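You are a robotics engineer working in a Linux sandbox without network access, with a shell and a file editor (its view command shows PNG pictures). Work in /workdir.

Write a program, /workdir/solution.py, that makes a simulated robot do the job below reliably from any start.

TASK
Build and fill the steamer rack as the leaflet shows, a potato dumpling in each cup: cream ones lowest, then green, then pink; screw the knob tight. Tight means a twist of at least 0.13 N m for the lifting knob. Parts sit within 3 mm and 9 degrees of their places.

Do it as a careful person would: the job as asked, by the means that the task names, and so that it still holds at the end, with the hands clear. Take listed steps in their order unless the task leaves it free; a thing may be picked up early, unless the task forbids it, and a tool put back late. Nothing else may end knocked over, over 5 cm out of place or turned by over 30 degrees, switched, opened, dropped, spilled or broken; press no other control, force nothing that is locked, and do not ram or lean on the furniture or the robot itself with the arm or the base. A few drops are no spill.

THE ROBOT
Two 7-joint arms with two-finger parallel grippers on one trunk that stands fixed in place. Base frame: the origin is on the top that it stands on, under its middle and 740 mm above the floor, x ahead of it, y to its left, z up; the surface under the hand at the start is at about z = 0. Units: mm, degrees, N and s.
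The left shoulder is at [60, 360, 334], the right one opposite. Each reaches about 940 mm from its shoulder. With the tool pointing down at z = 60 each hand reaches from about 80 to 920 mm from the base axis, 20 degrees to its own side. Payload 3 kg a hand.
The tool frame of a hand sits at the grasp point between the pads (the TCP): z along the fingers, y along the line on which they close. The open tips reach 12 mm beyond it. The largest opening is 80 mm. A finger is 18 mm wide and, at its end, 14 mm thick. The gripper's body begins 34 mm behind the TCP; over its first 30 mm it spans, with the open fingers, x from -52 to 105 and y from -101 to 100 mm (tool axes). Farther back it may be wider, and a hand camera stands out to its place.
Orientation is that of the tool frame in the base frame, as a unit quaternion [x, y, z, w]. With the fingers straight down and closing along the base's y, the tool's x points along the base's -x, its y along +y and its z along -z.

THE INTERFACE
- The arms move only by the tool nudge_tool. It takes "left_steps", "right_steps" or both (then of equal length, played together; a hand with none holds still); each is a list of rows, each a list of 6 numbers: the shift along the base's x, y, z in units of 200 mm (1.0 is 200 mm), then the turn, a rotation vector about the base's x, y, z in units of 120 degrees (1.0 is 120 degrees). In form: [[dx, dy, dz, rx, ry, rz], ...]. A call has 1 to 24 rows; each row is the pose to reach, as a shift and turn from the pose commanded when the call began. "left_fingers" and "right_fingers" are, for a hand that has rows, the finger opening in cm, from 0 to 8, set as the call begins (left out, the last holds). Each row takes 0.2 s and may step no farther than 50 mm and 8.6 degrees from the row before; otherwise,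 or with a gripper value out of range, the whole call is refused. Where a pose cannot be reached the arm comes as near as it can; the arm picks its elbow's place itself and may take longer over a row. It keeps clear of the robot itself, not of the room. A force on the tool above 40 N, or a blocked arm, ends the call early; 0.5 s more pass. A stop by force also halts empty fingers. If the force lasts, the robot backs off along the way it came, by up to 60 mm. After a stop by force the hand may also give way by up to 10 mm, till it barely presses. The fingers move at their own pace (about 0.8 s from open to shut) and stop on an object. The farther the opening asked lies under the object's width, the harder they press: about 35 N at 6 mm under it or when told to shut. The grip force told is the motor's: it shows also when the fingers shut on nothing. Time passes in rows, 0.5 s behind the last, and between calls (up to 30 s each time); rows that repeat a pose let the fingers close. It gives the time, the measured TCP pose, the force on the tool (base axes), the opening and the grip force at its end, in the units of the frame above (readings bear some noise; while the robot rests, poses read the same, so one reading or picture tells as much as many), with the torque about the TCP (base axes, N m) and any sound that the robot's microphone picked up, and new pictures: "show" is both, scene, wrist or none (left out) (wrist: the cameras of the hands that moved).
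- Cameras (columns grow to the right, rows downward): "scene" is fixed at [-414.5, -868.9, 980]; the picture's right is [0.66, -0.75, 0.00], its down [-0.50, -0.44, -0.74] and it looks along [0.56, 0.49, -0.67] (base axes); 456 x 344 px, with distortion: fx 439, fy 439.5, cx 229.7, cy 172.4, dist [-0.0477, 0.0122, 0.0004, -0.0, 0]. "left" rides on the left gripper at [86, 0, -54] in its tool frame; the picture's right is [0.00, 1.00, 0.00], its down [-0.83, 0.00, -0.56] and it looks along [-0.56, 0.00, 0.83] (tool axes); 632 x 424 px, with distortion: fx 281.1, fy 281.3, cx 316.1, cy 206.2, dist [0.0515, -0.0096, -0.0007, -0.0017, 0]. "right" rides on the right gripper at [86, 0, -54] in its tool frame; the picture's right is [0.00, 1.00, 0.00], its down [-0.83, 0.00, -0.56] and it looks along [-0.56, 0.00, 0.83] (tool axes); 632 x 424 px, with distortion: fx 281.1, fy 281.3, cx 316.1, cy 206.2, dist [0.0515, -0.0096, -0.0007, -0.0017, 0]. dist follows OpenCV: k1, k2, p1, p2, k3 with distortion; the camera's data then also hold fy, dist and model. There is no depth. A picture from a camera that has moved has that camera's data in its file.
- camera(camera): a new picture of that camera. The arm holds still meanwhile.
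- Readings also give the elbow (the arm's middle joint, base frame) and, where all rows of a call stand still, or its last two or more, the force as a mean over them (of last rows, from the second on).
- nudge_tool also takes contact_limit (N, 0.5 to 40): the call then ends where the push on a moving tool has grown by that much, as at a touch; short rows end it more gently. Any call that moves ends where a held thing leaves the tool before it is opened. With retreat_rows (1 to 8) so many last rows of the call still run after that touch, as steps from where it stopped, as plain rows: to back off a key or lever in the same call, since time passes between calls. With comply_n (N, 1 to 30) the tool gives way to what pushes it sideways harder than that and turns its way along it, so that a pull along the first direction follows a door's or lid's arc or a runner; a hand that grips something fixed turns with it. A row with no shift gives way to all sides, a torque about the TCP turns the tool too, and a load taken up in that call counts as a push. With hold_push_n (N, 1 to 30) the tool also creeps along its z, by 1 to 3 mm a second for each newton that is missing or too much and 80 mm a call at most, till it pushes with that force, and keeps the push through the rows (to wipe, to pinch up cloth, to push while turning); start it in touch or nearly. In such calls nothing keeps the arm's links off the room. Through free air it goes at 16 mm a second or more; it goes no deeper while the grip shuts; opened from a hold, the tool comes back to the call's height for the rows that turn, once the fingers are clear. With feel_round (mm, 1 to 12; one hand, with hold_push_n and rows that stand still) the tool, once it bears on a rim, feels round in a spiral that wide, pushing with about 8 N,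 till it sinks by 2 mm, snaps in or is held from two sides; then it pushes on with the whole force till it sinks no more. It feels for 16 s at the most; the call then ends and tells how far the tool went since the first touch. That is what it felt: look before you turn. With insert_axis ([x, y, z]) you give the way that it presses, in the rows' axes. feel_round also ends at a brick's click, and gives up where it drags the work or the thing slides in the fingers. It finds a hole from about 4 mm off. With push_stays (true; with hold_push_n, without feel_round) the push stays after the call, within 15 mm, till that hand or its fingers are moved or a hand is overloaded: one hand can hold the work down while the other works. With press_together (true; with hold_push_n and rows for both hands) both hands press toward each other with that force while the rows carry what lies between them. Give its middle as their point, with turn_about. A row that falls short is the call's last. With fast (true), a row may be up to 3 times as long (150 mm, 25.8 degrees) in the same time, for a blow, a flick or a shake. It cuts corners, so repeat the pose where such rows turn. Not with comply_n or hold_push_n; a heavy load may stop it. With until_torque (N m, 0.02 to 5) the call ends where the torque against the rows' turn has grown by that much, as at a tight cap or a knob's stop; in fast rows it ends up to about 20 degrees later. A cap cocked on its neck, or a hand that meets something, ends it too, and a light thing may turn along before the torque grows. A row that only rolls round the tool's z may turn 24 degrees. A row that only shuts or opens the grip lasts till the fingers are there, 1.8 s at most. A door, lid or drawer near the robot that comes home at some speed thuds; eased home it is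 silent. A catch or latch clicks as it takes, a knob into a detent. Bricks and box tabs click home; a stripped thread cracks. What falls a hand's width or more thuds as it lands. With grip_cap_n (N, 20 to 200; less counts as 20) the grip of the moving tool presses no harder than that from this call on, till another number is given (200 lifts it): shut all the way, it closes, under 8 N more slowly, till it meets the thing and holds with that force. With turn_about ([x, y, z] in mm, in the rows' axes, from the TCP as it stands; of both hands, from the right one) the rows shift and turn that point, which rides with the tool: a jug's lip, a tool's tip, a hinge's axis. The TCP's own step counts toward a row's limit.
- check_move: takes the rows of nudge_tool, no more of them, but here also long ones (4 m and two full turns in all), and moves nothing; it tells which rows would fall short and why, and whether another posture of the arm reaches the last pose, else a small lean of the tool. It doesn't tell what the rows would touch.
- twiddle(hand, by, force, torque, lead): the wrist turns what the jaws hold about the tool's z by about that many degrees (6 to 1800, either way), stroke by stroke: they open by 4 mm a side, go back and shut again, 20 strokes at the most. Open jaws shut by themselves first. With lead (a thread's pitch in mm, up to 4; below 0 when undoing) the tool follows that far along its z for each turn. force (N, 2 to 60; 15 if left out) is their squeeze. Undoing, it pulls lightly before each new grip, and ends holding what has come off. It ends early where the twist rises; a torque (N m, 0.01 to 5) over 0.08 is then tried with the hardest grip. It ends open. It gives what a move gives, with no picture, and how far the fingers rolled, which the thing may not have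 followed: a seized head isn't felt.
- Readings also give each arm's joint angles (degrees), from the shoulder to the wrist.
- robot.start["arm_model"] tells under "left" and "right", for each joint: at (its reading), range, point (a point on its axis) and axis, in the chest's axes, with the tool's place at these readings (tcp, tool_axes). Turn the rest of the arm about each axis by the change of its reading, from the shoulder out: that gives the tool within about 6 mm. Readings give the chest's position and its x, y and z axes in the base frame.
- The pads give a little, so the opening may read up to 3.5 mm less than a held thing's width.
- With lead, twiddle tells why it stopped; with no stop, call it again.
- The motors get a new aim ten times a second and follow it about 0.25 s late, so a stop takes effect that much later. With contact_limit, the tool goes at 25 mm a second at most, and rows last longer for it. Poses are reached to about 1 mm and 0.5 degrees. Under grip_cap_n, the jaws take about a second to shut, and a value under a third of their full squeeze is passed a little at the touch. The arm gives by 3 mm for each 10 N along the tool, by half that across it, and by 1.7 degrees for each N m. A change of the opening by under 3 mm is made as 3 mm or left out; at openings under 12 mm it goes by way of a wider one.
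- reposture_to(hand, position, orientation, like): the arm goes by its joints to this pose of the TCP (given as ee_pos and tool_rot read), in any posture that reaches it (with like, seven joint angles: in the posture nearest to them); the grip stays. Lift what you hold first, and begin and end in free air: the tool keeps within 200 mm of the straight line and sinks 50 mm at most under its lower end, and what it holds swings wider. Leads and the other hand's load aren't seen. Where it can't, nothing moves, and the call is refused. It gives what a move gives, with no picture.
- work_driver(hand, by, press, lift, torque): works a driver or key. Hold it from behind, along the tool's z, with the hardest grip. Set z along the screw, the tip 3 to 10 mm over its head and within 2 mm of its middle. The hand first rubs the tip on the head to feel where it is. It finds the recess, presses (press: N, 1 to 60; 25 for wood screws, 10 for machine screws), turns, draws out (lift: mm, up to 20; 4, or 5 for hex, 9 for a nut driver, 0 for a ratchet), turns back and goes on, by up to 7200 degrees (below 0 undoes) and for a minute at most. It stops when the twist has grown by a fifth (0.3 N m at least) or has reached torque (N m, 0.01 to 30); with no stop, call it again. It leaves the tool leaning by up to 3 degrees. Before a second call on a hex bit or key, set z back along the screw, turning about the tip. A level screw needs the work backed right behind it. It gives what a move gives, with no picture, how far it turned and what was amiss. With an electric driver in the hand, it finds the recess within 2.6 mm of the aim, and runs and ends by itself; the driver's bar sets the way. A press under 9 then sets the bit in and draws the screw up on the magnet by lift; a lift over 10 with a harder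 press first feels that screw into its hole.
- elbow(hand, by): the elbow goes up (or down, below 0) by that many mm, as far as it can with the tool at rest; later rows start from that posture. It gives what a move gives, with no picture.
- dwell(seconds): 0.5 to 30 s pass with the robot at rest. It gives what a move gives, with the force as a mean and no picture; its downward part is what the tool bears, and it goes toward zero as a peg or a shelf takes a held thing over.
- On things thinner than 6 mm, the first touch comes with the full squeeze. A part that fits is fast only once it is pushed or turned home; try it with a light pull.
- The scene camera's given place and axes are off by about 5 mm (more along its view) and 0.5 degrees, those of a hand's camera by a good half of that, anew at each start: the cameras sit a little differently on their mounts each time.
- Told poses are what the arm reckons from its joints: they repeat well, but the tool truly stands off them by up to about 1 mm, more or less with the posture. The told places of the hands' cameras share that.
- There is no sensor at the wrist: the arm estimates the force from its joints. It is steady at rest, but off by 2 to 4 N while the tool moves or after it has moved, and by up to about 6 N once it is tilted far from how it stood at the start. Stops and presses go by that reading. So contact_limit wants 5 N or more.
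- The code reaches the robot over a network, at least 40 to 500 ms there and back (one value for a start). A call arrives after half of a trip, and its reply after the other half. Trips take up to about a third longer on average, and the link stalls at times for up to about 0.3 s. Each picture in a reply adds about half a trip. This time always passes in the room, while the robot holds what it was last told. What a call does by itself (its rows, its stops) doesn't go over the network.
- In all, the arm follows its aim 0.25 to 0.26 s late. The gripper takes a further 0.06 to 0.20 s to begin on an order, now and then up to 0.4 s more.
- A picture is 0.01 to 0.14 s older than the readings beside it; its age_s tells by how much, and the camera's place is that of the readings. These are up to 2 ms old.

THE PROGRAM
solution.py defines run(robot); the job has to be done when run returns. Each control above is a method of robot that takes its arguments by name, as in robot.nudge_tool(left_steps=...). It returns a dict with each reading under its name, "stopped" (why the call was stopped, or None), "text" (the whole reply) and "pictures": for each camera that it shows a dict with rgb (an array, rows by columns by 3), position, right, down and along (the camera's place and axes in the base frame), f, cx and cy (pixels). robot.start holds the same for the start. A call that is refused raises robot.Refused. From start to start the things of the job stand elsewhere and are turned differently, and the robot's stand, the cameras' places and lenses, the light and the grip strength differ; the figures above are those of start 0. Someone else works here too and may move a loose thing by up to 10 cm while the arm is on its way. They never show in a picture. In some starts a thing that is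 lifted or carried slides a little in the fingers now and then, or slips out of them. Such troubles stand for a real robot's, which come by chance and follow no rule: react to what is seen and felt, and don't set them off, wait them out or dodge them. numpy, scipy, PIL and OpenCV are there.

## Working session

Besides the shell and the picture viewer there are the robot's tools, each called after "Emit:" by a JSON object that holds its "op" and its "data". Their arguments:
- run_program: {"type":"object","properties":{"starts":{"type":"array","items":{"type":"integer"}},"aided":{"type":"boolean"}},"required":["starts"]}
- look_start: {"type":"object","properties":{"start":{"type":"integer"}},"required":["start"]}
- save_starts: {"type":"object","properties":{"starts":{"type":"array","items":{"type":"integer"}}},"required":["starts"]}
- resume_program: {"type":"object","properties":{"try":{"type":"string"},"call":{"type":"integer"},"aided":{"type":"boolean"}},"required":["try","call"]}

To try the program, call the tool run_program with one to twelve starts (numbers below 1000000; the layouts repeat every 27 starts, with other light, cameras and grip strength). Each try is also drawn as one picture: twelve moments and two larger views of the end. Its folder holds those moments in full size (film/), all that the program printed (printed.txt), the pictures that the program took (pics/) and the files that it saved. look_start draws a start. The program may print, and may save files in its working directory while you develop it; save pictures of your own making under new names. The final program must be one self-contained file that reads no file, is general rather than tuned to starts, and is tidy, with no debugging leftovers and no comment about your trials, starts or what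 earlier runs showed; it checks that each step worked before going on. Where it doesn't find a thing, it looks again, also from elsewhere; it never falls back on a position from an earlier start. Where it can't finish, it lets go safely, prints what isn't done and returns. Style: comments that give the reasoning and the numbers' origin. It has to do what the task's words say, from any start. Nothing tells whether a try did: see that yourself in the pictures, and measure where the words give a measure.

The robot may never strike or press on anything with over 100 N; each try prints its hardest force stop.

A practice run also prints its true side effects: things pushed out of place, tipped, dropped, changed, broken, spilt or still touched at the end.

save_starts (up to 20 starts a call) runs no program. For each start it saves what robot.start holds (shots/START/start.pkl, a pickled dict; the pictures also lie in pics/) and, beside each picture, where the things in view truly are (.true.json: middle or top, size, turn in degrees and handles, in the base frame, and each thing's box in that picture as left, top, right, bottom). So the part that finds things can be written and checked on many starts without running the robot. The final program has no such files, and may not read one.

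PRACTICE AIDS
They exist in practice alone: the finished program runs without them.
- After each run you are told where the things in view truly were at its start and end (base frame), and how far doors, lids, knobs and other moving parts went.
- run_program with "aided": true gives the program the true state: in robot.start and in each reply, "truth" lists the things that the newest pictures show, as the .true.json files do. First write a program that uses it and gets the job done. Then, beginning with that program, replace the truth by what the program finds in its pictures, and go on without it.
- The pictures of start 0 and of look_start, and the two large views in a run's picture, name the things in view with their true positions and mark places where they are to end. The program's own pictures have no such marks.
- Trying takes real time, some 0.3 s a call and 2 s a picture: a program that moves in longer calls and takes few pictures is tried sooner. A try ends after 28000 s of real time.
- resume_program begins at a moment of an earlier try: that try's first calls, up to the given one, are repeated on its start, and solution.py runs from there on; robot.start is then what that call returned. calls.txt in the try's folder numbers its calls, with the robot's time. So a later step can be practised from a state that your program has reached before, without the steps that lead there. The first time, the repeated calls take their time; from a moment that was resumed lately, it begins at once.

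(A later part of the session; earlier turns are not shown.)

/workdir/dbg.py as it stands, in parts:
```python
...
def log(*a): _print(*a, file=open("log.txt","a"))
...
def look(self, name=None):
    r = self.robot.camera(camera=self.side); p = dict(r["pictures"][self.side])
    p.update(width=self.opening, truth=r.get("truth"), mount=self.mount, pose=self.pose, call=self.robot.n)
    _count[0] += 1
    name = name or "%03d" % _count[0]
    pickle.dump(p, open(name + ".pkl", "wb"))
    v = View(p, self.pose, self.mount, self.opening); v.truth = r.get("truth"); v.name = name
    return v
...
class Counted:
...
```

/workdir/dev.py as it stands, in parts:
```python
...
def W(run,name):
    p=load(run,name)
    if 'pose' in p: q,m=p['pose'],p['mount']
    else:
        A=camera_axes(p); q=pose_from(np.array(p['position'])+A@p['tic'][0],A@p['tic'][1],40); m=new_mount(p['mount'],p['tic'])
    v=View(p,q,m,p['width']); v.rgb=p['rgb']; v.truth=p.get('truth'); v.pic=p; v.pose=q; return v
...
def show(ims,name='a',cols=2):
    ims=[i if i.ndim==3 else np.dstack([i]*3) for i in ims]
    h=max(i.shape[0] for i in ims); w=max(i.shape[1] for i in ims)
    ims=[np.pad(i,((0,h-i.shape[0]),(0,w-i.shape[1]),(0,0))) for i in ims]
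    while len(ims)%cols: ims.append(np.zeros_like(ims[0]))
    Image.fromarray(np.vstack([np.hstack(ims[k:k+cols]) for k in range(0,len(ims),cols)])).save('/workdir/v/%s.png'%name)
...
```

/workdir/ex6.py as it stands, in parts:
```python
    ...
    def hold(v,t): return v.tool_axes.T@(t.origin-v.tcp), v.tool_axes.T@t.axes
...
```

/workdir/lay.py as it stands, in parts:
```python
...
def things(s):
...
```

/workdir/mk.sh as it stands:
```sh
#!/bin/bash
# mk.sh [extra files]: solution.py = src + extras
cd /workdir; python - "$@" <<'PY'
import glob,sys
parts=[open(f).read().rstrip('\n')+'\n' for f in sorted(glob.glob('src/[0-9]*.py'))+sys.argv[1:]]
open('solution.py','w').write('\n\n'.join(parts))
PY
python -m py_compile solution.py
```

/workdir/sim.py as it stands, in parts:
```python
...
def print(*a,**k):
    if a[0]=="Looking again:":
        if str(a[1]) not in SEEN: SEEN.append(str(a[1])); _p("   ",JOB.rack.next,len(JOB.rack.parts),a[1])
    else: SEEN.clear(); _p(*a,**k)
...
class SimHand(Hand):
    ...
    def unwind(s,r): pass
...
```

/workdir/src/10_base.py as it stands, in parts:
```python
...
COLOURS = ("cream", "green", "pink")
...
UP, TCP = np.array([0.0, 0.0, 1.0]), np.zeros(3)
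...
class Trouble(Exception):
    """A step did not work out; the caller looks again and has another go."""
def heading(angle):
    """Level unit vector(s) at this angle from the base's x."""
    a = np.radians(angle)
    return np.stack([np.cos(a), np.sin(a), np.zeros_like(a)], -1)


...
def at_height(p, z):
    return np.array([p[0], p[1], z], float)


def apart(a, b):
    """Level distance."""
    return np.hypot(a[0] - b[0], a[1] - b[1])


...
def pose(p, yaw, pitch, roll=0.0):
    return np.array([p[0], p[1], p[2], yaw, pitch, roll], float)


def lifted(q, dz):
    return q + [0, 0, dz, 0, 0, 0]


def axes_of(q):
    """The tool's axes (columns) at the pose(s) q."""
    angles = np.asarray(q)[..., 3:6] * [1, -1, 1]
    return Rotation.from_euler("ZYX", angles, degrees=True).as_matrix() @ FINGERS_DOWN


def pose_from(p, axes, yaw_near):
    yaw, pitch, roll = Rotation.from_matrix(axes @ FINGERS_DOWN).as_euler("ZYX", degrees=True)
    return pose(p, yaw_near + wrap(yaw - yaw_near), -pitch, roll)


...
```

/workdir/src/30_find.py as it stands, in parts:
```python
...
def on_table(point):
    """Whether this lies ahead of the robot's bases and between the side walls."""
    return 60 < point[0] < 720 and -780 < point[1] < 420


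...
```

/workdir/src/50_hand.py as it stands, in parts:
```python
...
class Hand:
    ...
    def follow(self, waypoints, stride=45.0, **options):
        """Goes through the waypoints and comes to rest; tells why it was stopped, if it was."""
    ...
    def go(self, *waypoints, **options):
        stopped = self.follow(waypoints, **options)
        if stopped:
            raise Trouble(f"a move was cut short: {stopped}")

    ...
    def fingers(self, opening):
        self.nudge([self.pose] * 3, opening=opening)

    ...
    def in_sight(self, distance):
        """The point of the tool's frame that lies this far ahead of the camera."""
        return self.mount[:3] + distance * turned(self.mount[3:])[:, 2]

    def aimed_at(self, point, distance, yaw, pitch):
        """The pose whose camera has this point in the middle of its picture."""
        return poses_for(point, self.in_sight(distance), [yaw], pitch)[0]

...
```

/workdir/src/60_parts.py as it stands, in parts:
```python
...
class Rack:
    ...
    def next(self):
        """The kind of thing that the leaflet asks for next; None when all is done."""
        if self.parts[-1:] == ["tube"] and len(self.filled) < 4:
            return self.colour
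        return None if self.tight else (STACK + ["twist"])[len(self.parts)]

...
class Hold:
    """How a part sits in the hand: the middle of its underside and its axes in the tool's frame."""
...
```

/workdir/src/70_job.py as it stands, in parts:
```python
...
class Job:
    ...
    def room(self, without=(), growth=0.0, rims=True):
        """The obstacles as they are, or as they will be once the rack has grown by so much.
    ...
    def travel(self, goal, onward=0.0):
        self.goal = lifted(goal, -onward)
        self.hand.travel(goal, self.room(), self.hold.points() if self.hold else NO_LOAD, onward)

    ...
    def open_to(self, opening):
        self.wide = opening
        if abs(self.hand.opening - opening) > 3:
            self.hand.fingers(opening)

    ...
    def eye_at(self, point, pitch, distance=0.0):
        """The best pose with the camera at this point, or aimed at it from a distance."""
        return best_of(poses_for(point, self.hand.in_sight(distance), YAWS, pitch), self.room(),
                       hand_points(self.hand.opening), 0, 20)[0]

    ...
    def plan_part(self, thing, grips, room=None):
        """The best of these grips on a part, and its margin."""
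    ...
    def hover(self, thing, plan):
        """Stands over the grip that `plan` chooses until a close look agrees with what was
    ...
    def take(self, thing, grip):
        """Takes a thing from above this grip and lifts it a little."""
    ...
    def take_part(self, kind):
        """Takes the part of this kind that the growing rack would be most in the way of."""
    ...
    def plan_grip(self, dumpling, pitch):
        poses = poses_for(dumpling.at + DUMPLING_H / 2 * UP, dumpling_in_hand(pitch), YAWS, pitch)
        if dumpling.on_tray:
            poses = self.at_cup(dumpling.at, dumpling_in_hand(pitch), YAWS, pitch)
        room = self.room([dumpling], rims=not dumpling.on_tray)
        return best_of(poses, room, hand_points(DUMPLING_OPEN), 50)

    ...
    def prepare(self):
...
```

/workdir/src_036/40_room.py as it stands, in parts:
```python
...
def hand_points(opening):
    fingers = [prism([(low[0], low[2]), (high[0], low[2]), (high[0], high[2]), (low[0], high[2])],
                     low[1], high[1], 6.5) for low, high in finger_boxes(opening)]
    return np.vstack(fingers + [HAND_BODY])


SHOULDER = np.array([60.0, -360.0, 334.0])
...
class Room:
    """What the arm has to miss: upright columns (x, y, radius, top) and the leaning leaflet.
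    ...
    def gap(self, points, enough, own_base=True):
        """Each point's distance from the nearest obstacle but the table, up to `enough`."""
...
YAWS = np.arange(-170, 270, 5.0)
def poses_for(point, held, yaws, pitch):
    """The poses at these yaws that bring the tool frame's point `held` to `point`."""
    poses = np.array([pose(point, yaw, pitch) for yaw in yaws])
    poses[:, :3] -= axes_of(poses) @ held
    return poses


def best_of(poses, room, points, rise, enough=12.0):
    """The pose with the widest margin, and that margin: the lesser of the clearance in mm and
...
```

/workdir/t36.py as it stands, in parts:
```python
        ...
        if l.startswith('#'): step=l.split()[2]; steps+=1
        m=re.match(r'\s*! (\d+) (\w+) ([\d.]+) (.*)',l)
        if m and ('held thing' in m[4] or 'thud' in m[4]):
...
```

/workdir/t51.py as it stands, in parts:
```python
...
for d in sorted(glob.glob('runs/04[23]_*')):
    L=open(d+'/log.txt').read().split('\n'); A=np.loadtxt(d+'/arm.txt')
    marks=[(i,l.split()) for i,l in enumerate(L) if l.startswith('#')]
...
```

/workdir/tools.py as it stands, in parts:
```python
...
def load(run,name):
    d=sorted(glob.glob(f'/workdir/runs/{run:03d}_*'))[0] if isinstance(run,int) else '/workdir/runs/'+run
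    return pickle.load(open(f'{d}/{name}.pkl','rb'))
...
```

```bash
cd /workdir && cat > t53.py <<'EOF'
from dev import *
for d in sorted(glob.glob('runs/04[23]_*')):
    L=[l.split() for l in open(d+'/log.txt') if l.startswith('#')]
    step=lambda n:[(l[2],n-int(l[6])) for l in L if int(l[6])<n][-1]
    last={}; out=[]
    for f in sorted(glob.glob(d+'/[0-9][0-9][0-9].pkl')):
        p=pickle.load(open(f,'rb')); T=p['truth'] or []; n=int(f[-7:-4])
        foot=[t for t in T if 'foot' in t['name'] or 'tray' in t['name'] and t['centre'][2]>30 and t['centre'][2]<128 and t['tilt']<2]
        if not foot: continue
        c=np.array(foot[0]['centre']); mv=[]
        for t in T:
            q=np.array(t['centre'])
            if 'dumpling' in t['name'] and abs(apart(q,c)-47)<8 and min(abs(q[2]-z) for z in (41.5,87.5,133.5))<1.6:
                key=next((k for k,v in last.items() if np.linalg.norm(v[0]-q)<8),(n,len(last)))
                if key in last and n-last[key][1]<=2: mv.append(q-last[key][0])
                last[key]=(q,n)
        if len(mv)>=2 and np.mean(np.hypot(*np.array(mv)[:,:2].T))>1.0: out.append((step(n),np.mean(mv,0)[:2].round(1).tolist(),len(mv)))
    print(d[5:],out)
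EOF
python t53.py | cut -c1-260
```

```text
042_start101 []
042_start102 []
042_start103 []
042_start104 []
042_start105 []
042_start106 [(('cream', 2), [0.3, 0.7], 3), (('twist', 1), [0.7, -0.3], 11)]
042_start93 []
042_start94 []
042_start96 []
042_start97 []
042_start98 []
042_start99 []
043_start109 []
043_start111 [(('cream', 3), [2.0, -1.0], 2), (('twist', 1), [-0.9, 0.1], 12)]
043_start112 []
043_start113 []
043_start115 []
043_start119 []
043_start122 []
043_start124 []
043_start127 []
043_start128 []
043_start132 []
043_start134 []
```

```bash
cd /workdir && cat > t54.py <<'EOF'
from dev import *
rows=[]
for d in sorted(glob.glob('runs/04[23]_*')):
    seq=[]; out=[]
    for f in sorted(glob.glob(d+'/[0-9][0-9][0-9].pkl')):
        p=pickle.load(open(f,'rb')); T=p['truth'] or []; q=p['pose']
        h=[t for t in T if 'dumpling' in t['name'] and np.linalg.norm(np.array(t['centre'])-q[:3])<22] if p['width']<39 else []
        if h: seq.append((axes_of(q).T@(np.array(h[0]['centre'])-q[:3]),h[0]['centre'][2]-q[2],h[0]['tilt'],p['width']))
        elif seq:
            if len(seq)>=2: out.append(round(seq[-1][1]-seq[0][1],1)); rows.append([seq[0][1],seq[-1][1]-seq[0][1],seq[-1][2]])
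            else: out.append('X%.1f'%seq[0][1])
            seq=[]
    print(d[5:],*out)
rows=np.array(rows); print(np.percentile(rows,[0,2,10,50,90,100],axis=0))
EOF
python t54.py | cut -c1-160
```

```text
042_start101 -0.3 0.4 0.0 0.1 0.0 0.6 0.3 0.1 0.2 0.0 0.2
042_start102 0.3 0.2 -2.5 0.0 -2.7 -0.1 0.9 0.1 -0.1 -0.2 0.9
042_start103 X-9.3 0.5 0.6 0.1 -1.1 0.0 0.1 -0.2 -0.2 0.3 -0.1 -0.8 0.5
042_start104 -0.7 -0.5 -0.3 -2.5 -0.2 -0.1 0.6 -0.1 0.1 -0.2 0.3
042_start105 -0.8 -0.6 -0.2 -0.3 -0.6 0.3 0.0 -0.3 0.1 -0.8 -0.0 0.2
042_start106 0.7 0.8 0.2 0.2 0.2 0.2 0.2 0.1 0.1 0.5 0.6 1.1
042_start93 -0.2 -0.5 0.2 0.1 0.6 0.2 -0.3 0.1 0.3 0.3 -0.4 -0.1
042_start94 0.4 -0.1 -0.4 0.4 0.7 0.2 0.6 -0.2 -0.1 -0.5 0.5
042_start96 -0.9 -0.2 -0.2 -0.3 -0.8 0.2 1.1 -0.5 -0.3 X-8.4 0.2 0.1
042_start97 0.5 0.3 0.7
042_start98 0.2 0.2 -0.4 -0.2 0.0 0.7 0.5 -0.8 0.1 0.0 0.4
042_start99 -0.4 -0.4 0.5 -0.1 -0.6 -0.5 -0.2 -0.6 0.3 0.2 0.3 0.0 0.3
043_start109 -0.3 -0.1 0.9 0.3 0.8 -0.5 0.2 -0.2 0.6 -0.4 0.3 0.2
043_start111 -0.1 -0.3 X-9.3 -5.1 0.0 0.2 -0.2 0.8 0.5 0.0 0.6 -0.6 0.1
043_start112 -0.6 0.2 -0.5 0.5 0.5 0.5 0.7 -0.1 -0.1 0.0 0.3
043_start113 0.7 -0.4 -0.5 -0.3 -0.6 -0.7 0.8 -0.1
043_start115 0.2 0.4 0.5 X-9.1 -0.3 -0.3 -0.7 -0.0 0.3 0.4 0.1 0.3 X-9.1 0.1
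043_start119 0.5 -0.2 0.3 0.1 0.9 0.1 -0.5 0.4 0.6 -0.5 -0.5
043_start122 -0.2 -0.1 0.2 -0.3 0.1 0.5 0.0 -0.1 -0.3 0.0 0.4
043_start124 -0.4 0.0 0.6 -0.8 -0.8 0.5 -0.7 0.4 -0.7 0.1 -0.5 -0.3
043_start127 -0.3 -0.5 -0.6 -0.3 -0.4 -0.2 -0.5 -0.3 0.1 0.1 -0.6
043_start128 0.7 -0.2 -0.6 0.4 -0.4 -0.0 -0.6 -0.2 0.0 0.6 -0.1 -0.8
043_start132 -0.2 0.2 0.7 -0.3 0.4 -0.2 0.6 -0.7 -0.1 0.0 1.0
043_start134 0.1 -0.4 0.4 -0.4 -1.4 0.4 0.0 1.1 X-9.2 0.6 0.1 -0.4
[[-18.6   -5.1    0.  ]
 [ -9.8   -1.05   0.  ]
 [ -9.4   -0.6    0.  ]
 [ -8.9    0.     0.  ]
 [ -8.2    0.6    1.  ]
 [ -7.3    1.1  180.  ]]
```

```bash
cd /workdir
cat > ex22.py <<'EOF'
NAMES=dict(tube='tube',knob='knob',lid='cover',cream='plain',green='spinach',pink='beet')
def run(robot):
    robot=Counted(robot); rng=np.random.default_rng(int(abs(robot.start['left_ee_pos'][0])*10))
    job=Job(robot); H=job.hand; job.prepare(); cases=[]
    def entry(truth,kind,near,r):
        c=[t for t in truth or [] if NAMES[kind] in t['name'] and apart(t['centre'],near)<r
           and all(apart(t['centre'],o.at)>9 for o in job.things if o.kind==kind)]
        return min(c,key=lambda t:apart(t['centre'],near)) if c else None
    def locate(kind,near):
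        t=entry(robot.camera(camera='right')['truth'],kind,near,400) or entry(robot.camera(camera='scene')['truth'],kind,near,600)
        for d,z,way in ((0,260,0),(110,200,0),(110,200,120),(110,200,240)):
            if t: break
            p=near+d*heading(way)
            try: job.travel(job.eye_at(at_height(p,z),-34))
            except Trouble: continue
            t=entry(robot.camera(camera='right')['truth'],kind,near,400)
        return t
    def drop(thing,low=False):
        kind=thing.kind; room=job.room()
        for _ in range(300):
            spot=at_height(SHOULDER,0)+rng.uniform(300,620)*heading(rng.uniform(-35,80))
            if on_table(spot) and room.gap((spot+14*UP)[None],150)[0]>(75 if kind=='lid' else 40): break
        pitch=np.clip(H.pose[4]+(rng.choice([-1,1])*rng.uniform(45,75) if low else rng.uniform(-25,25)),-55,25)
        h=rng.uniform(38,45) if low else rng.uniform(50,225)
        q,m=best_of(poses_for(at_height(spot,h),TCP,YAWS,pitch),room,hand_points(60),10)
        tip=pitch-H.pose[4]
        job.travel(q); H.fingers(60); job.hold=None; job.wide=60
        H.go(lifted(H.pose,60)); robot.dwell(seconds=2)
        t=locate(kind,spot)
        if t is None: log('lost',kind); return None
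        at=at_height(t['centre'],max(t['foot_top_z'][0],0)); pics=[]
        thing.at=at; job.things.append(thing)
        for pitch,dist,turn in ((-34,150,0),(0,130,0),(0,130,90)):
            try:
                if turn: q=best_of(poses_for(at+14*UP,H.in_sight(dist),q[3]+np.array([-110,-90,-70,70,90,110]),pitch),job.room(),hand_points(60),0,20)[0]
                else: q=job.eye_at(at+14*UP,pitch,dist)
                job.travel(q); v=H.look(); pics.append(v.name)
                t=next((e for e in v.truth if e['name']==t['name'] and apart(e['centre'],t['centre'])<15),t)
            except Trouble as e: log('trouble',e)
        cases.append(dict(kind=kind,truth=t,pics=pics,h=h)); thing.at=at_height(t['centre'],at[2])
        log('D',kind,int(h),int(tip),'rolled',int(apart(spot,at)),t['centre'],t['size'],t['yaw'],t['tilt'],pics)
        return t
    def grab(thing):
        job.open_to(56)
        g,m=job.plan_part(thing,[(0,17.0,0.0),(-25,18.0,0.0)])
        if m<2 or thing.at[2]>2: raise Trouble('no room')
        job.travel(lifted(g,32),32); H.go(g,stride=6,contact_limit=12); H.fingers(0)
        job.things.remove(thing); job.hold=Hold(thing,H.pose[:3],axes_of(H.pose),thing.at,np.eye(3)); H.go(lifted(H.pose,35),stride=10)
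    def survey():
        pics=[]
        for x,yaw,pitch in ((390,0,-38),(560,10,-38)):
            for y in [-430,-130,170] if H.pose[1]<-130 else [170,-130,-430]:
                try: job.travel(H.aimed_at([x,y,0],425,yaw,pitch)); pics.append(H.look().name)
                except Trouble as e: log('trouble',e)
        cases.append(dict(kind='survey',pics=pics,things=[(t.kind,t.at.copy()) for t in job.things],post=job.rack.post,leaflet=job.leaflet,board=job.board,table=job.table))
    for rep in range(4):
        for thing in [t for t in job.things if t.kind=='knob']+[t for t in job.things if t.kind=='tube'][:3 if rep<1 else 1]:
            try: grab(thing); drop(thing,rep==3 and thing.kind=='knob')
            except Trouble as e: log('trouble',e); H.fingers(56); job.hold=None; H.follow([lifted(H.pose,50)])
        survey(); H.unwind(job.room())
    for n,d in enumerate([t for t in job.things if t.kind in COLOURS][:9]):
        try:
            pitch=max((-45,14,-25) if n%2 else (-25,-35),key=lambda p:min(job.plan_grip(d,p)[1],3))
            job.take(d,job.hover(d,lambda:job.plan_grip(d,pitch))); drop(d,n%2)
        except Trouble as e: log('trouble',e); H.fingers(56); job.hold=None; H.follow([lifted(H.pose,50)])
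    try: job.take_part('lid'); drop(job.hold.thing)
    except Trouble as e: log('trouble',e); H.fingers(56); job.hold=None; H.follow([lifted(H.pose,50)])
    survey()
    pickle.dump(cases,open('index.pkl','wb'))
EOF
./mk.sh dbg.py ex22.py
```

```text
(no output)
```

Emit:
{"op": "run_program", "data": {"starts": [54,58,59,60,64,109,122,128], "aided": true}}

```text
start 54: the program ran to its end; ended at 1159 s after 674 calls; force stops 2, the hardest at 40 N; side effects: steam spinach3 on the floor; picture: runs/044_start54/film.png
truly, at the start (base frame, mm): steamer foot middle [384.0, -209.0, 94.0], turned -96.0 degrees; plain dumpling middle [233.0, -556.0, 25.0], turned -93.0 degrees; plain dumpling middle [377.0, -563.0, 25.0], turned -93.0 degrees; plain dumpling middle [305.0, -559.0, 25.0], turned -93.0 degrees; plain dumpling middle [240.0, -420.0, 25.0], turned -93.0 degrees; steamer tray middle [253.0, -23.0, 9.0], turned -80.0 degrees; spacer tube middle [209.0, -146.0, 14.0], turned -120.0 degrees; spinach dumpling middle [380.0, -495.0, 25.0], turned -93.0 degrees; spinach dumpling middle [387.0, -359.0, 25.0], turned -93.0 degrees; spinach dumpling middle [237.0, -488.0, 25.0], turned -93.0 degrees; spinach dumpling middle [309.0, -492.0, 25.0], turned -93.0 degrees; steamer tray middle [459.0, -21.0, 9.0], turned -95.0 degrees; spacer tube middle [203.0, -202.0, 14.0], turned -116.0 degrees; beet dumpling middle [312.0, -424.0, 25.0], turned -93.0 degrees; beet dumpling middle [384.0, -427.0, 25.0], turned -93.0 degrees; beet dumpling middle [243.0, -352.0, 25.0], turned -93.0 degrees
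truly, at the end (base frame, mm): steamer foot middle [384.0, -209.0, 94.0], turned -96.0 degrees; plain dumpling middle [233.0, -556.0, 25.0], turned -93.0 degrees; plain dumpling middle [436.0, 161.0, 15.0], turned 22.0 degrees; plain dumpling middle [467.0, -276.0, 15.0], turned 65.0 degrees; plain dumpling middle [377.0, 306.0, 15.0], turned 104.0 degrees; steamer tray middle [253.0, -23.0, 9.0], turned -80.0 degrees; spacer tube middle [474.0, -579.0, 11.0], turned 4.0 degrees; spinach dumpling middle [584.0, -216.0, 15.0], turned -80.0 degrees; spinach dumpling middle [588.0, -291.0, 15.0], turned -82.0 degrees; spinach dumpling middle [237.0, -488.0, 25.0], turned -93.0 degrees; steamer tray middle [459.0, -21.0, 9.0], turned -95.0 degrees; spacer tube middle [438.0, -472.0, 11.0], turned 50.0 degrees; beet dumpling middle [341.0, -10.0, 18.0], turned -91.0 degrees; beet dumpling middle [510.0, -114.0, 19.0], turned 58.0 degrees; beet dumpling middle [243.0, -352.0, 25.0], turned -93.0 degrees; beet dumpling middle [533.0, -555.0, 18.0], turned -85.0 degrees

start 58: the program ran to its end; ended at 984 s after 549 calls; force stops 3, the hardest at 43 N; side effects: pressed on partition with the arm or base; picture: runs/044_start58/film.png
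truly, at the start (base frame, mm): steamer foot middle [338.0, -215.0, 94.0], turned -77.0 degrees; plain dumpling middle [261.0, -599.0, 25.0], turned -76.0 degrees; plain dumpling middle [400.0, -563.0, 25.0], turned -76.0 degrees; plain dumpling middle [331.0, -581.0, 25.0], turned -76.0 degrees; plain dumpling middle [227.0, -467.0, 25.0], turned -76.0 degrees; steamer tray middle [275.0, -20.0, 9.0], turned -82.0 degrees; spacer tube middle [180.0, -158.0, 14.0], turned -94.0 degrees; spinach dumpling middle [383.0, -497.0, 25.0], turned -76.0 degrees; spinach dumpling middle [349.0, -366.0, 25.0], turned -76.0 degrees; spinach dumpling middle [244.0, -533.0, 25.0], turned -76.0 degrees; spinach dumpling middle [314.0, -515.0, 25.0], turned -76.0 degrees; steamer tray middle [465.0, -17.0, 9.0], turned -100.0 degrees; spacer tube middle [223.0, -156.0, 14.0], turned -100.0 degrees; beet dumpling middle [297.0, -449.0, 25.0], turned -76.0 degrees; beet dumpling middle [366.0, -431.0, 25.0], turned -76.0 degrees; beet dumpling middle [210.0, -402.0, 25.0], turned -76.0 degrees
truly, at the end (base frame, mm): steamer foot middle [338.0, -215.0, 94.0], turned -77.0 degrees; plain dumpling middle [261.0, -599.0, 25.0], turned -76.0 degrees; plain dumpling middle [691.0, -666.0, 15.0], turned -85.0 degrees; plain dumpling middle [338.0, 140.0, 15.0], turned 14.0 degrees; plain dumpling middle [565.0, 22.0, 15.0], turned 118.0 degrees; steamer tray middle [275.0, -20.0, 9.0], turned -82.0 degrees; spacer tube middle [794.0, -494.0, 11.0], turned 87.0 degrees; spinach dumpling middle [428.0, -429.0, 15.0], turned -23.0 degrees; spinach dumpling middle [184.0, 3.0, 15.0], turned 123.0 degrees; spinach dumpling middle [244.0, -533.0, 25.0], turned -76.0 degrees; spinach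 dumpling middle [372.0, -645.0, 18.0], turned -17.0 degrees; steamer tray middle [465.0, -16.0, 9.0], turned -100.0 degrees; spacer tube middle [564.0, -154.0, 11.0], turned -162.0 degrees; beet dumpling middle [636.0, -606.0, 15.0], turned -56.0 degrees; beet dumpling middle [370.0, -294.0, 19.0], turned 107.0 degrees; beet dumpling middle [210.0, -402.0, 25.0], turned -76.0 degrees

start 59: the program ran to its end; ended at 1058 s after 640 calls; force stops 0; side effects: none; picture: runs/044_start59/film.png
truly, at the start (base frame, mm): steamer foot middle [328.0, -199.0, 94.0], turned -88.0 degrees; plain dumpling middle [230.0, -583.0, 25.0], turned -92.0 degrees; plain dumpling middle [374.0, -589.0, 25.0], turned -92.0 degrees; plain dumpling middle [302.0, -586.0, 25.0], turned -92.0 degrees; plain dumpling middle [235.0, -448.0, 25.0], turned -92.0 degrees; steamer tray middle [257.0, -28.0, 9.0], turned -86.0 degrees; spacer tube middle [198.0, -143.0, 14.0], turned -112.0 degrees; spinach dumpling middle [376.0, -521.0, 25.0], turned -92.0 degrees; spinach dumpling middle [382.0, -385.0, 25.0], turned -92.0 degrees; spinach dumpling middle [232.0, -516.0, 25.0], turned -92.0 degrees; spinach dumpling middle [304.0, -518.0, 25.0], turned -92.0 degrees; steamer tray middle [460.0, -10.0, 9.0], turned -104.0 degrees; spacer tube middle [177.0, -195.0, 14.0], turned -92.0 degrees; beet dumpling middle [307.0, -450.0, 25.0], turned -92.0 degrees; beet dumpling middle [379.0, -453.0, 25.0], turned -92.0 degrees; beet dumpling middle [238.0, -380.0, 25.0], turned -92.0 degrees
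truly, at the end (base frame, mm):

start 60: the program ran to its end; ended at 811 s after 533 calls; force stops 1, the hardest at 40 N; side effects: none; picture: runs/044_start60/film.png
truly, at the start (base frame, mm): steamer foot middle [337.0, -196.0, 94.0], turned -83.0 degrees; plain dumpling middle [272.0, -618.0, 25.0], turned -71.0 degrees; plain dumpling middle [409.0, -571.0, 25.0], turned -71.0 degrees; plain dumpling middle [341.0, -595.0, 25.0], turned -71.0 degrees; plain dumpling middle [228.0, -489.0, 25.0], turned -71.0 degrees; steamer tray middle [257.0, -20.0, 9.0], turned -88.0 degrees; spacer tube middle [186.0, -154.0, 14.0], turned -105.0 degrees; spinach dumpling middle [387.0, -507.0, 25.0], turned -71.0 degrees; spinach dumpling middle [342.0, -378.0, 25.0], turned -71.0 degrees; spinach dumpling middle [250.0, -554.0, 25.0], turned -71.0 degrees; spinach dumpling middle [318.0, -530.0, 25.0], turned -71.0 degrees; steamer tray middle [460.0, -10.0, 9.0], turned -104.0 degrees; spacer tube middle [206.0, -215.0, 14.0], turned -94.0 degrees; beet dumpling middle [296.0, -466.0, 25.0], turned -71.0 degrees; beet dumpling middle [364.0, -443.0, 25.0], turned -71.0 degrees; beet dumpling middle [206.0, -425.0, 25.0], turned -71.0 degrees
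truly, at the end (base frame, mm): steamer foot middle [337.0, -196.0, 94.0], turned -83.0 degrees; plain dumpling middle [272.0, -618.0, 25.0], turned -71.0 degrees; plain dumpling middle [549.0, -673.0, 15.0], turned -71.0 degrees; plain dumpling middle [342.0, -596.0, 25.0], turned -81.0 degrees; plain dumpling middle [530.0, -90.0, 15.0], turned -74.0 degrees; steamer tray middle [257.0, -20.0, 9.0], turned -88.0 degrees; spacer tube middle [645.0, -433.0, 11.0], turned -169.0 degrees; spinach dumpling middle [626.0, -296.0, 18.0], turned -22.0 degrees; spinach dumpling middle [676.0, -412.0, 15.0], turned -129.0 degrees; spinach dumpling middle [250.0, -554.0, 25.0], turned -71.0 degrees; spinach dumpling middle [580.0, -314.0, 15.0], turned 47.0 degrees; steamer tray middle [460.0, -10.0, 9.0], turned -104.0 degrees; spacer tube middle [358.0, -411.0, 21.0], turned -155.0 degrees; beet dumpling middle [296.0, -466.0, 25.0], turned -71.0 degrees; beet dumpling middle [365.0, -360.0, 29.0], turned -86.0 degrees; beet dumpling middle [206.0, -425.0, 25.0], turned -71.0 degrees

start 64: the program ran to its end; ended at 775 s after 560 calls; force stops 1, the hardest at 61 N; side effects: none; picture: runs/044_start64/film.png
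truly, at the start (base frame, mm): steamer foot middle [396.0, -215.0, 94.0], turned -102.0 degrees; plain dumpling middle [270.0, -609.0, 25.0], turned -72.0 degrees; plain dumpling middle [406.0, -564.0, 25.0], turned -72.0 degrees; plain dumpling middle [338.0, -587.0, 25.0], turned -72.0 degrees; plain dumpling middle [227.0, -480.0, 25.0], turned -72.0 degrees; steamer tray middle [261.0, -19.0, 9.0], turned -95.0 degrees; spacer tube middle [181.0, -221.0, 14.0], turned -92.0 degrees; spinach dumpling middle [385.0, -499.0, 25.0], turned -72.0 degrees; spinach dumpling middle [342.0, -370.0, 25.0], turned -72.0 degrees; spinach dumpling middle [248.0, -545.0, 25.0], turned -72.0 degrees; spinach dumpling middle [317.0, -522.0, 25.0], turned -72.0 degrees; steamer tray middle [474.0, -21.0, 9.0], turned -106.0 degrees; spacer tube middle [238.0, -151.0, 14.0], turned -76.0 degrees; beet dumpling middle [295.0, -458.0, 25.0], turned -72.0 degrees; beet dumpling middle [364.0, -435.0, 25.0], turned -72.0 degrees; beet dumpling middle [205.0, -416.0, 25.0], turned -72.0 degrees
truly, at the end (base frame, mm): steamer foot middle [396.0, -215.0, 94.0], turned -102.0 degrees; plain dumpling middle [270.0, -609.0, 25.0], turned -72.0 degrees; plain dumpling middle [355.0, -395.0, 25.0], turned -38.0 degrees; plain dumpling middle [605.0, -349.0, 18.0], turned 114.0 degrees; plain dumpling middle [227.0, -480.0, 25.0], turned -72.0 degrees; steamer tray middle [261.0, -19.0, 9.0], turned -95.0 degrees; spacer tube middle [181.0, -221.0, 14.0], turned -92.0 degrees; spinach dumpling middle [686.0, -470.0, 15.0], turned -59.0 degrees; spinach dumpling middle [335.0, -466.0, 25.0], turned -106.0 degrees; spinach dumpling middle [248.0, -545.0, 25.0], turned -72.0 degrees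; spinach dumpling middle [527.0, -217.0, 19.0], turned -121.0 degrees; steamer tray middle [474.0, -21.0, 9.0], turned -106.0 degrees; spacer tube middle [587.0, -318.0, 11.0], turned -5.0 degrees; beet dumpling middle [540.0, -308.0, 15.0], turned 104.0 degrees; beet dumpling middle [206.0, 66.0, 15.0], turned -89.0 degrees; beet dumpling middle [206.0, -416.0, 25.0], turned -72.0 degrees

start 109: the program ran to its end; ended at 895 s after 663 calls; force stops 1, the hardest at 40 N; side effects: none; picture: runs/044_start109/film.png
truly, at the start (base frame, mm): steamer foot middle [320.0, -204.0, 94.0], turned -89.0 degrees; plain dumpling middle [379.0, -592.0, 25.0], turned -79.0 degrees; plain dumpling middle [308.0, -606.0, 25.0], turned -79.0 degrees; plain dumpling middle [211.0, -487.0, 25.0], turned -79.0 degrees; steamer tray middle [265.0, -30.0, 9.0], turned -88.0 degrees; spacer tube middle [206.0, -159.0, 14.0], turned -71.0 degrees; spinach dumpling middle [365.0, -526.0, 25.0], turned -79.0 degrees; spinach dumpling middle [339.0, -392.0, 25.0], turned -79.0 degrees; spinach dumpling middle [224.0, -554.0, 25.0], turned -79.0 degrees; spinach dumpling middle [295.0, -540.0, 25.0], turned -79.0 degrees; steamer tray middle [458.0, -23.0, 9.0], turned -98.0 degrees; spacer tube middle [193.0, -208.0, 14.0], turned -89.0 degrees; beet dumpling middle [282.0, -473.0, 25.0], turned -79.0 degrees; beet dumpling middle [352.0, -459.0, 25.0], turned -79.0 degrees; beet dumpling middle [198.0, -421.0, 25.0], turned -79.0 degrees; beet dumpling middle [268.0, -406.0, 25.0], turned -79.0 degrees
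truly, at the end (base frame, mm): steamer foot middle [320.0, -204.0, 94.0], turned -89.0 degrees; plain dumpling middle [238.0, -621.0, 25.0], turned -79.0 degrees; plain dumpling middle [342.0, -593.0, 25.0], turned -120.0 degrees; plain dumpling middle [513.0, -498.0, 19.0], turned -92.0 degrees; plain dumpling middle [321.0, -110.0, 15.0], turned 82.0 degrees; steamer tray middle [265.0, -30.0, 9.0], turned -88.0 degrees; spacer tube middle [576.0, -231.0, 11.0], turned 170.0 degrees; spinach dumpling middle [615.0, 120.0, 15.0], turned 92.0 degrees; spinach dumpling middle [474.0, -283.0, 15.0], turned -52.0 degrees; spinach dumpling middle [224.0, -554.0, 25.0], turned -79.0 degrees; spinach dumpling middle [662.0, -496.0, 15.0], turned -74.0 degrees; steamer tray middle [458.0, -23.0, 9.0], turned -98.0 degrees; spacer tube middle [517.0, -445.0, 11.0], turned -160.0 degrees; beet dumpling middle [544.0, -639.0, 15.0], turned -103.0 degrees; beet dumpling middle [555.0, 13.0, 15.0], turned 53.0 degrees; beet dumpling middle [198.0, -421.0, 25.0], turned -79.0 degrees

start 122: the program ran to its end; ended at 748 s after 504 calls; force stops 0; side effects: none; picture: runs/044_start122/film.png
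truly, at the start (base frame, mm): steamer foot middle [350.0, -215.0, 94.0], turned -62.0 degrees; plain dumpling middle [254.0, -621.0, 25.0], turned -69.0 degrees; plain dumpling middle [388.0, -569.0, 25.0], turned -69.0 degrees; plain dumpling middle [321.0, -595.0, 25.0], turned -69.0 degrees; plain dumpling middle [205.0, -495.0, 25.0], turned -69.0 degrees; steamer tray middle [263.0, -23.0, 9.0], turned -93.0 degrees; spacer tube middle [164.0, -220.0, 14.0], turned -118.0 degrees; spinach dumpling middle [363.0, -505.0, 25.0], turned -69.0 degrees; spinach dumpling middle [314.0, -379.0, 25.0], turned -69.0 degrees; spinach dumpling middle [229.0, -558.0, 25.0], turned -69.0 degrees; spinach dumpling middle [296.0, -532.0, 25.0], turned -69.0 degrees; steamer tray middle [476.0, -12.0, 9.0], turned -95.0 degrees; spacer tube middle [200.0, -137.0, 14.0], turned -111.0 degrees; beet dumpling middle [272.0, -469.0, 25.0], turned -69.0 degrees; beet dumpling middle [339.0, -442.0, 25.0], turned -69.0 degrees; beet dumpling middle [180.0, -432.0, 25.0], turned -69.0 degrees
truly, at the end (base frame, mm): steamer foot middle [350.0, -215.0, 94.0], turned -62.0 degrees; plain dumpling middle [254.0, -621.0, 25.0], turned -69.0 degrees; plain dumpling middle [404.0, -630.0, 15.0], turned -126.0 degrees; plain dumpling middle [535.0, -321.0, 15.0], turned 104.0 degrees; plain dumpling middle [347.0, -405.0, 25.0], turned 2.0 degrees; steamer tray middle [263.0, -23.0, 9.0], turned -93.0 degrees; spacer tube middle [164.0, -220.0, 14.0], turned -118.0 degrees; spinach dumpling middle [594.0, -645.0, 15.0], turned -101.0 degrees; spinach dumpling middle [304.0, -434.0, 25.0], turned -82.0 degrees; spinach dumpling middle [230.0, -558.0, 25.0], turned -69.0 degrees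; spinach dumpling middle [477.0, -642.0, 15.0], turned -104.0 degrees; steamer tray middle [476.0, -12.0, 9.0], turned -95.0 degrees; spacer tube middle [556.0, -226.0, 14.0], turned 174.0 degrees; beet dumpling middle [231.0, -347.0, 15.0], turned 168.0 degrees; beet dumpling middle [464.0, -483.0, 15.0], turned -119.0 degrees; beet dumpling middle [180.0, -432.0, 25.0], turned -68.0 degrees

start 128: the program ran to its end; ended at 973 s after 656 calls; force stops 4, the hardest at 64 N; side effects: pressed on partition with the arm or base; picture: runs/044_start128/film.png
truly, at the start (base frame, mm): steamer foot middle [386.0, -217.0, 94.0], turned -103.0 degrees; plain dumpling middle [229.0, -582.0, 25.0], turned -93.0 degrees; plain dumpling middle [373.0, -590.0, 25.0], turned -93.0 degrees; plain dumpling middle [301.0, -586.0, 25.0], turned -93.0 degrees; plain dumpling middle [236.0, -446.0, 25.0], turned -93.0 degrees; steamer tray middle [246.0, -22.0, 9.0], turned -93.0 degrees; spacer tube middle [247.0, -149.0, 14.0], turned -72.0 degrees; spinach dumpling middle [376.0, -522.0, 25.0], turned -93.0 degrees; spinach dumpling middle [384.0, -386.0, 25.0], turned -93.0 degrees; spinach dumpling middle [233.0, -514.0, 25.0], turned -93.0 degrees; spinach dumpling middle [305.0, -518.0, 25.0], turned -93.0 degrees; steamer tray middle [473.0, -7.0, 9.0], turned -92.0 degrees; spacer tube middle [217.0, -200.0, 14.0], turned -98.0 degrees; beet dumpling middle [308.0, -450.0, 25.0], turned -93.0 degrees; beet dumpling middle [380.0, -454.0, 25.0], turned -93.0 degrees; beet dumpling middle [240.0, -378.0, 25.0], turned -93.0 degrees
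truly, at the end (base frame, mm): steamer foot middle [386.0, -217.0, 94.0], turned -103.0 degrees; plain dumpling middle [139.0, -42.0, 19.0], turned 37.0 degrees; plain dumpling middle [547.0, -328.0, 15.0], turned 95.0 degrees; plain dumpling middle [336.0, 168.0, 15.0], turned -2.0 degrees; steamer tray middle [247.0, -22.0, 9.0], turned -93.0 degrees; spacer tube middle [558.0, -88.0, 11.0], turned -113.0 degrees; spinach dumpling middle [457.0, -132.0, 19.0], turned 101.0 degrees; spinach dumpling middle [548.0, -230.0, 15.0], turned 42.0 degrees; spinach dumpling middle [233.0, -514.0, 25.0], turned -93.0 degrees; spinach dumpling middle [666.0, -491.0, 19.0], turned -69.0 degrees; steamer tray middle [473.0, -7.0, 9.0], turned -92.0 degrees; spacer tube middle [822.0, -524.0, 11.0], turned -94.0 degrees; beet dumpling middle [507.0, -371.0, 15.0], turned -100.0 degrees; beet dumpling middle [220.0, 24.0, 22.0], turned 147.0 degrees; beet dumpling middle [240.0, -378.0, 25.0], turned -93.0 degrees; beet dumpling middle [727.0, -493.0, 19.0], turned 134.0 degrees
```

```bash
cd /workdir; cat > t55.py <<'EOF'
from dev import *
from collections import Counter,defaultdict
C=defaultdict(list)
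for d in sorted(glob.glob('runs/044_*')):
    for l in open(d+'/log.txt'):
        w=l.replace('[',' ').replace(']',' ').replace(',',' ').split()
        if l.startswith('D '): C['dump' if w[1] in COLOURS else w[1]].append((int(w[2]),int(w[3]),int(w[5]),int(float(w[8])),int(w[13])))
        elif l.startswith(('lost','trouble')) or 'force' in l or 'leant' in l: C['x'].append(d[14:]+' '+l.strip()[:110])
for k,v in C.items():
    if k=='x': continue
    print(k,len(v),'tilts',sorted(Counter((a[4],a[3]) for a in v).items()))
    v=np.array(v); 
    for lo,hi in ((0,48),(48,110),(110,230)):
        m=(v[:,0]>=lo)&(v[:,0]<hi)
        if m.any(): print('   h',lo,hi,m.sum(),'rolled pct',np.percentile(v[m,2],[50,80,100]).round(),'tilt0',(v[m,4]<5).sum(),'180',(v[m,4]>175).sum())
print(len(C['x'])); print('\n'.join(x for x in C['x'] if 'no room' not in x and 'cut short' not in x)[:2600])
EOF
python t55.py
```

```text
tube 19 tilts [((0, 14), 5), ((90, 11), 13), ((90, 21), 1)]
   h 48 110 11 rolled pct [ 91. 101. 185.] tilt0 3 180 0
   h 110 230 8 rolled pct [144. 199. 224.] tilt0 2 180 0
dump 56 tilts [((0, 15), 20), ((0, 25), 4), ((33, 18), 1), ((66, 19), 5), ((85, 19), 2), ((86, 19), 1), ((97, 29), 1), ((105, 18), 1), ((105, 19), 1), ((130, 22), 1), ((132, 18), 1), ((134, 18), 3), ((180, 15), 13), ((180, 18), 2)]
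   h 0 48 27 rolled pct [ 37.  79. 497.] tilt0 9 180 8
   h 48 110 10 rolled pct [104. 131. 183.] tilt0 5 180 5
   h 110 230 19 rolled pct [130. 179. 325.] tilt0 10 180 2
knob 4 tilts [((58, 16), 1), ((90, 17), 1), ((180, 14), 2)]
   h 0 48 1 rolled pct [43. 43. 43.] tilt0 0 180 0
   h 110 230 3 rolled pct [106. 251. 347.] tilt0 0 180 2
lid 1 tilts [((0, 7), 1)]
   h 110 230 1 rolled pct [4. 4. 4.] tilt0 1 180 0
142
109 lost knob
109 lost tube
109 trouble there is no clear way
109 trouble there is no clear way
109 trouble there is no clear way
109 trouble there is no clear way
109 trouble there is no clear way
109 trouble there is no clear way
109 trouble there is no clear way
109 ! 536 nudge_tool 709.1 {'stopped': 'stopped in row 5 (right hand): the force on the tool passed its limit at 4
109 trouble the cream dumpling is not where it was
109 lost lid
109 trouble there is no clear way
122 lost knob
122 lost tube
122 trouble there is no clear way
122 trouble there is no clear way
122 trouble there is no clear way
122 trouble there is no clear way
122 trouble the green dumpling is not where it was
122 lost pink
122 lost lid
122 trouble there is no clear way
128 ! 132 nudge_tool 203.7 {'stopped': 'stopped in row 11 (right hand): the force on the tool passed its limit at 
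128 ! 134 nudge_tool 204.9 {'stopped': 'stopped in row 3 (right hand): the force on the tool passed its limit at 4
128 ! 136 nudge_tool 206.0 {'stopped': 'stopped in row 3 (right hand): the force on the tool passed its limit at 4
128 trouble there is no clear way
128 trouble there is no clear way
128 trouble there is no clear way
128 trouble there is no clear way
128 ! 300 nudge_tool 439.8 {'stopped': 'stopped in row 15 (right hand): the force on the tool passed its limit at 
128 trouble there is no clear way
128 ! 475 nudge_tool 697.3 {'stopped': 'stopped in row 12 (right hand): the arm was blocked (hand on something out
128 ! 507 nudge_tool 745.1 {'stopped': 'stopped in row 9 (right hand): the arm was blocked (hand on something outs
128 trouble there is no clear way
128 trouble there is no clear way
54 lost knob
54 lost tube
54 ! 110 nudge_tool 196.3 {'stopped': 'stopped in row 4 (right hand): the force on the tool passed its limit at 4
54 trouble there is no clear way
54 trouble there is no clear way
54 trouble there is no clear way
54 trouble there is no clear way
54 trouble there is no clear way
54 ! 382 nudge_tool 657.8 {'stopped': 'stopped in row 5 (right hand): the force on the tool passed its limit at 4
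54 lost green
54 lost lid
54 trouble there is no clear way
58 lost knob
58 ! 108 nudge_tool 208.4 {'stopped': 'stopped in row 6 (right hand): the force on the tool passed its limit at 4
58 ! 110 nudge_tool 210.4 {'stopped': 'stopped in row 3 (right hand): the force on the tool passed its limit at 4
58 ! 112 nudge_tool 212.5 {'stopped': 'stopped in row 4 (right hand): the force on the tool passed its limit at 4
58 trouble there is no clear way
58 trouble there is no clear way
58 trouble there i
```

```bash
cd /workdir && cat > t56.py <<'EOF'
from dev import *
import re
for d in sorted(glob.glob('runs/044_*')):
    A=np.loadtxt(d+'/arm.txt'); st=pickle.load(open(d+'/index.pkl','rb'))[-1]; lf=st['leaflet']
    for l in open(d+'/log.txt'):
        m=re.match(r'\s*! (\d+) (\w+) ([\d.]+) (.*)',l)
        if m and ('passed its limit' in l or 'blocked' in l or 'leant' in l):
            i=np.flatnonzero(A[:,0]==int(m[1]))[0]; q=pose_from(A[i,2:5],Rotation.from_quat(A[i,5:9]).as_matrix(),40)
            P=hand_points(60)@axes_of(q).T+q[:3]
            print(d[14:],m[1],q.round(),'x max %.0f y %.0f..%.0f'%(P[:,0].max(),P[:,1].min(),P[:,1].max()),'leaf gap %.0f'%Room([],lf).gap(P,200).min(),re.sub(r'.*hand\): ','',m[4])[:90])
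EOF
python t56.py | cut -c1-220; python - <<'EOF'
import sys; sys.path.insert(0,'/workdir')
import os; os.chdir('/workdir')
from dev import *
ims=[np.array(Image.open(f).convert('RGB')) for f in ['runs/044_start58/film/'+sorted(os.listdir('runs/044_start58/film'))[-1],'runs/044_start128/film/'+sorted(os.listdir('runs/044_start128/film'))[-1]]]
print(sorted(os.listdir('runs/044_start58/film')),[i.shape for i in ims])
st=pickle.load(open('runs/044_start58/index.pkl','rb'))[-1]
show([W('044_start58',n).rgb for n in st['pics']],'a',3)
EOF
```

```text
109 536 [ 677. -487.   86.   30.   -0.   -0.] x max 755 y -590..-383 leaf gap -17 the force on the tool passed its limit at 40 N (the readings are from after the stop); the
128 132 [ 738. -561.  175.  -57.  -23.   -1.] x max 870 y -691..-496 leaf gap 190 the force on the tool passed its limit at 40 N (the readings are from after the stop); the
128 134 [ 749. -567.  172.  -51.  -19.    3.] x max 870 y -696..-498 leaf gap 190 the force on the tool passed its limit at 40 N (the readings are from after the stop); the
128 136 [ 754. -566.  167.  -53.  -15.    4.] x max 866 y -688..-496 leaf gap 189 the force on the tool passed its limit at 47 N (the readings are from after the stop); the
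128 300 [ 797. -541.  200.   11.    1.   -0.] x max 850 y -646..-435 leaf gap 128 the force on the tool passed its limit at 64 N (the readings are from after the stop); the
128 475 [ 708. -515.  183.  -45.  -30.   -1.] x max 852 y -658..-440 leaf gap 133 the arm was blocked (hand on something outside); the commanded pose is now the measured on
128 507 [ 677. -500.  109.  -27.  -32.   -0.] x max 822 y -636..-409 leaf gap 103 the arm was blocked (hand on something outside); the commanded pose is now the measured on
54 110 [ 562. -369.   77.  105.   -0.    0.] x max 668 y -474..-312 leaf gap -9 the force on the tool passed its limit at 40 N (the readings are from after the stop); the
54 382 [ 582. -280.   73.  105.   -0.    0.] x max 689 y -384..-222 leaf gap -24 the force on the tool passed its limit at 40 N (the readings are from after the stop); the
58 108 [ 742. -520.  242.  -85.  -34.    1.] x max 848 y -650..-470 leaf gap 109 the force on the tool passed its limit at 40 N (the readings are from after the stop); the
58 110 [ 745. -527.  235.  -81.  -29.    3.] x max 851 y -649..-469 leaf gap 108 the force on the tool passed its limit at 43 N (the readings are from after the stop); the
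58 112 [ 754. -519.  231.  -93.  -20.    3.] x max 853 y -620..-444 leaf gap 83 the force on the tool passed its limit at 40 N (the readings are from after the stop); the
58 267 [ 664. -617.  131.  -10.  -33.   -0.] x max 793 y -730..-517 leaf gap 154 the arm was blocked (hand on something outside); the commanded pose is now the measured on
59 64 [ 339. -311.   31.   85.   -0.   -0.] x max 443 y -416..-258 leaf gap 93 the arm was blocked; the commanded pose is now the measured one', 'the right forearm leant
59 65 [ 339. -311.   31.   85.   -0.   -0.] x max 443 y -416..-258 leaf gap 93 {'the right forearm leant on something, up to 5 N': ''}
59 66 [ 339. -311.   81.   85.   -0.   -0.] x max 442 y -416..-257 leaf gap 93 {'the right forearm leant on something, up to 6 N': ''}
59 190 [ 340. -311.   30.   85.    0.   -0.] x max 443 y -417..-258 leaf gap 93 the arm was blocked; the commanded pose is now the measured one', 'the right forearm leant
59 191 [ 340. -311.   30.   85.    0.   -0.] x max 443 y -417..-258 leaf gap 93 {'the right forearm leant on something, up to 7 N': ''}
59 192 [ 339. -311.   80.   85.    0.   -0.] x max 442 y -417..-258 leaf gap 92 {'the right forearm leant on something, up to 7 N': ''}
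59 224 [ 339. -311.   30.   85.    0.   -0.] x max 442 y -416..-258 leaf gap 93 the arm was blocked; the commanded pose is now the measured one', 'the right forearm leant
59 225 [ 339. -311.   30.   85.    0.   -0.] x max 442 y -417..-258 leaf gap 92 {'the right forearm leant on something, up to 5 N': ''}
59 226 [ 340. -311.   80.   85.    0.   -0.] x max 443 y -416..-258 leaf gap 93 {'the right forearm leant on something, up to 5 N': ''}
59 257 [ 339. -310.   30.   85.    0.   -0.] x max 442 y -416..-257 leaf gap 92 the arm was blocked (forearm on something outside); the commanded pose is now the measured
60 107 [ 659. -426.   94.   20.   -1.    0.] x max 725 y -532..-320 leaf gap -4 the force on the tool passed its limit at 40 N (the readings are from after the stop); the
64 539 [ 734. -609.  163.  -66.  -32.    2.] x max 862 y -751..-557 leaf gap 153 the force on the tool passed its limit at 61 N (the readings are from after the stop); the
['00_0s.png', '01_37s.png', '02_78s.png', '03_128s.png', '04_180s.png', '05_252s.png', '06_352s.png', '07_484s.png', '08_634s.png', '09_750s.png', '10_880s.png', '11_984s.png'] [(400, 640, 3), (400, 640, 3)]
```

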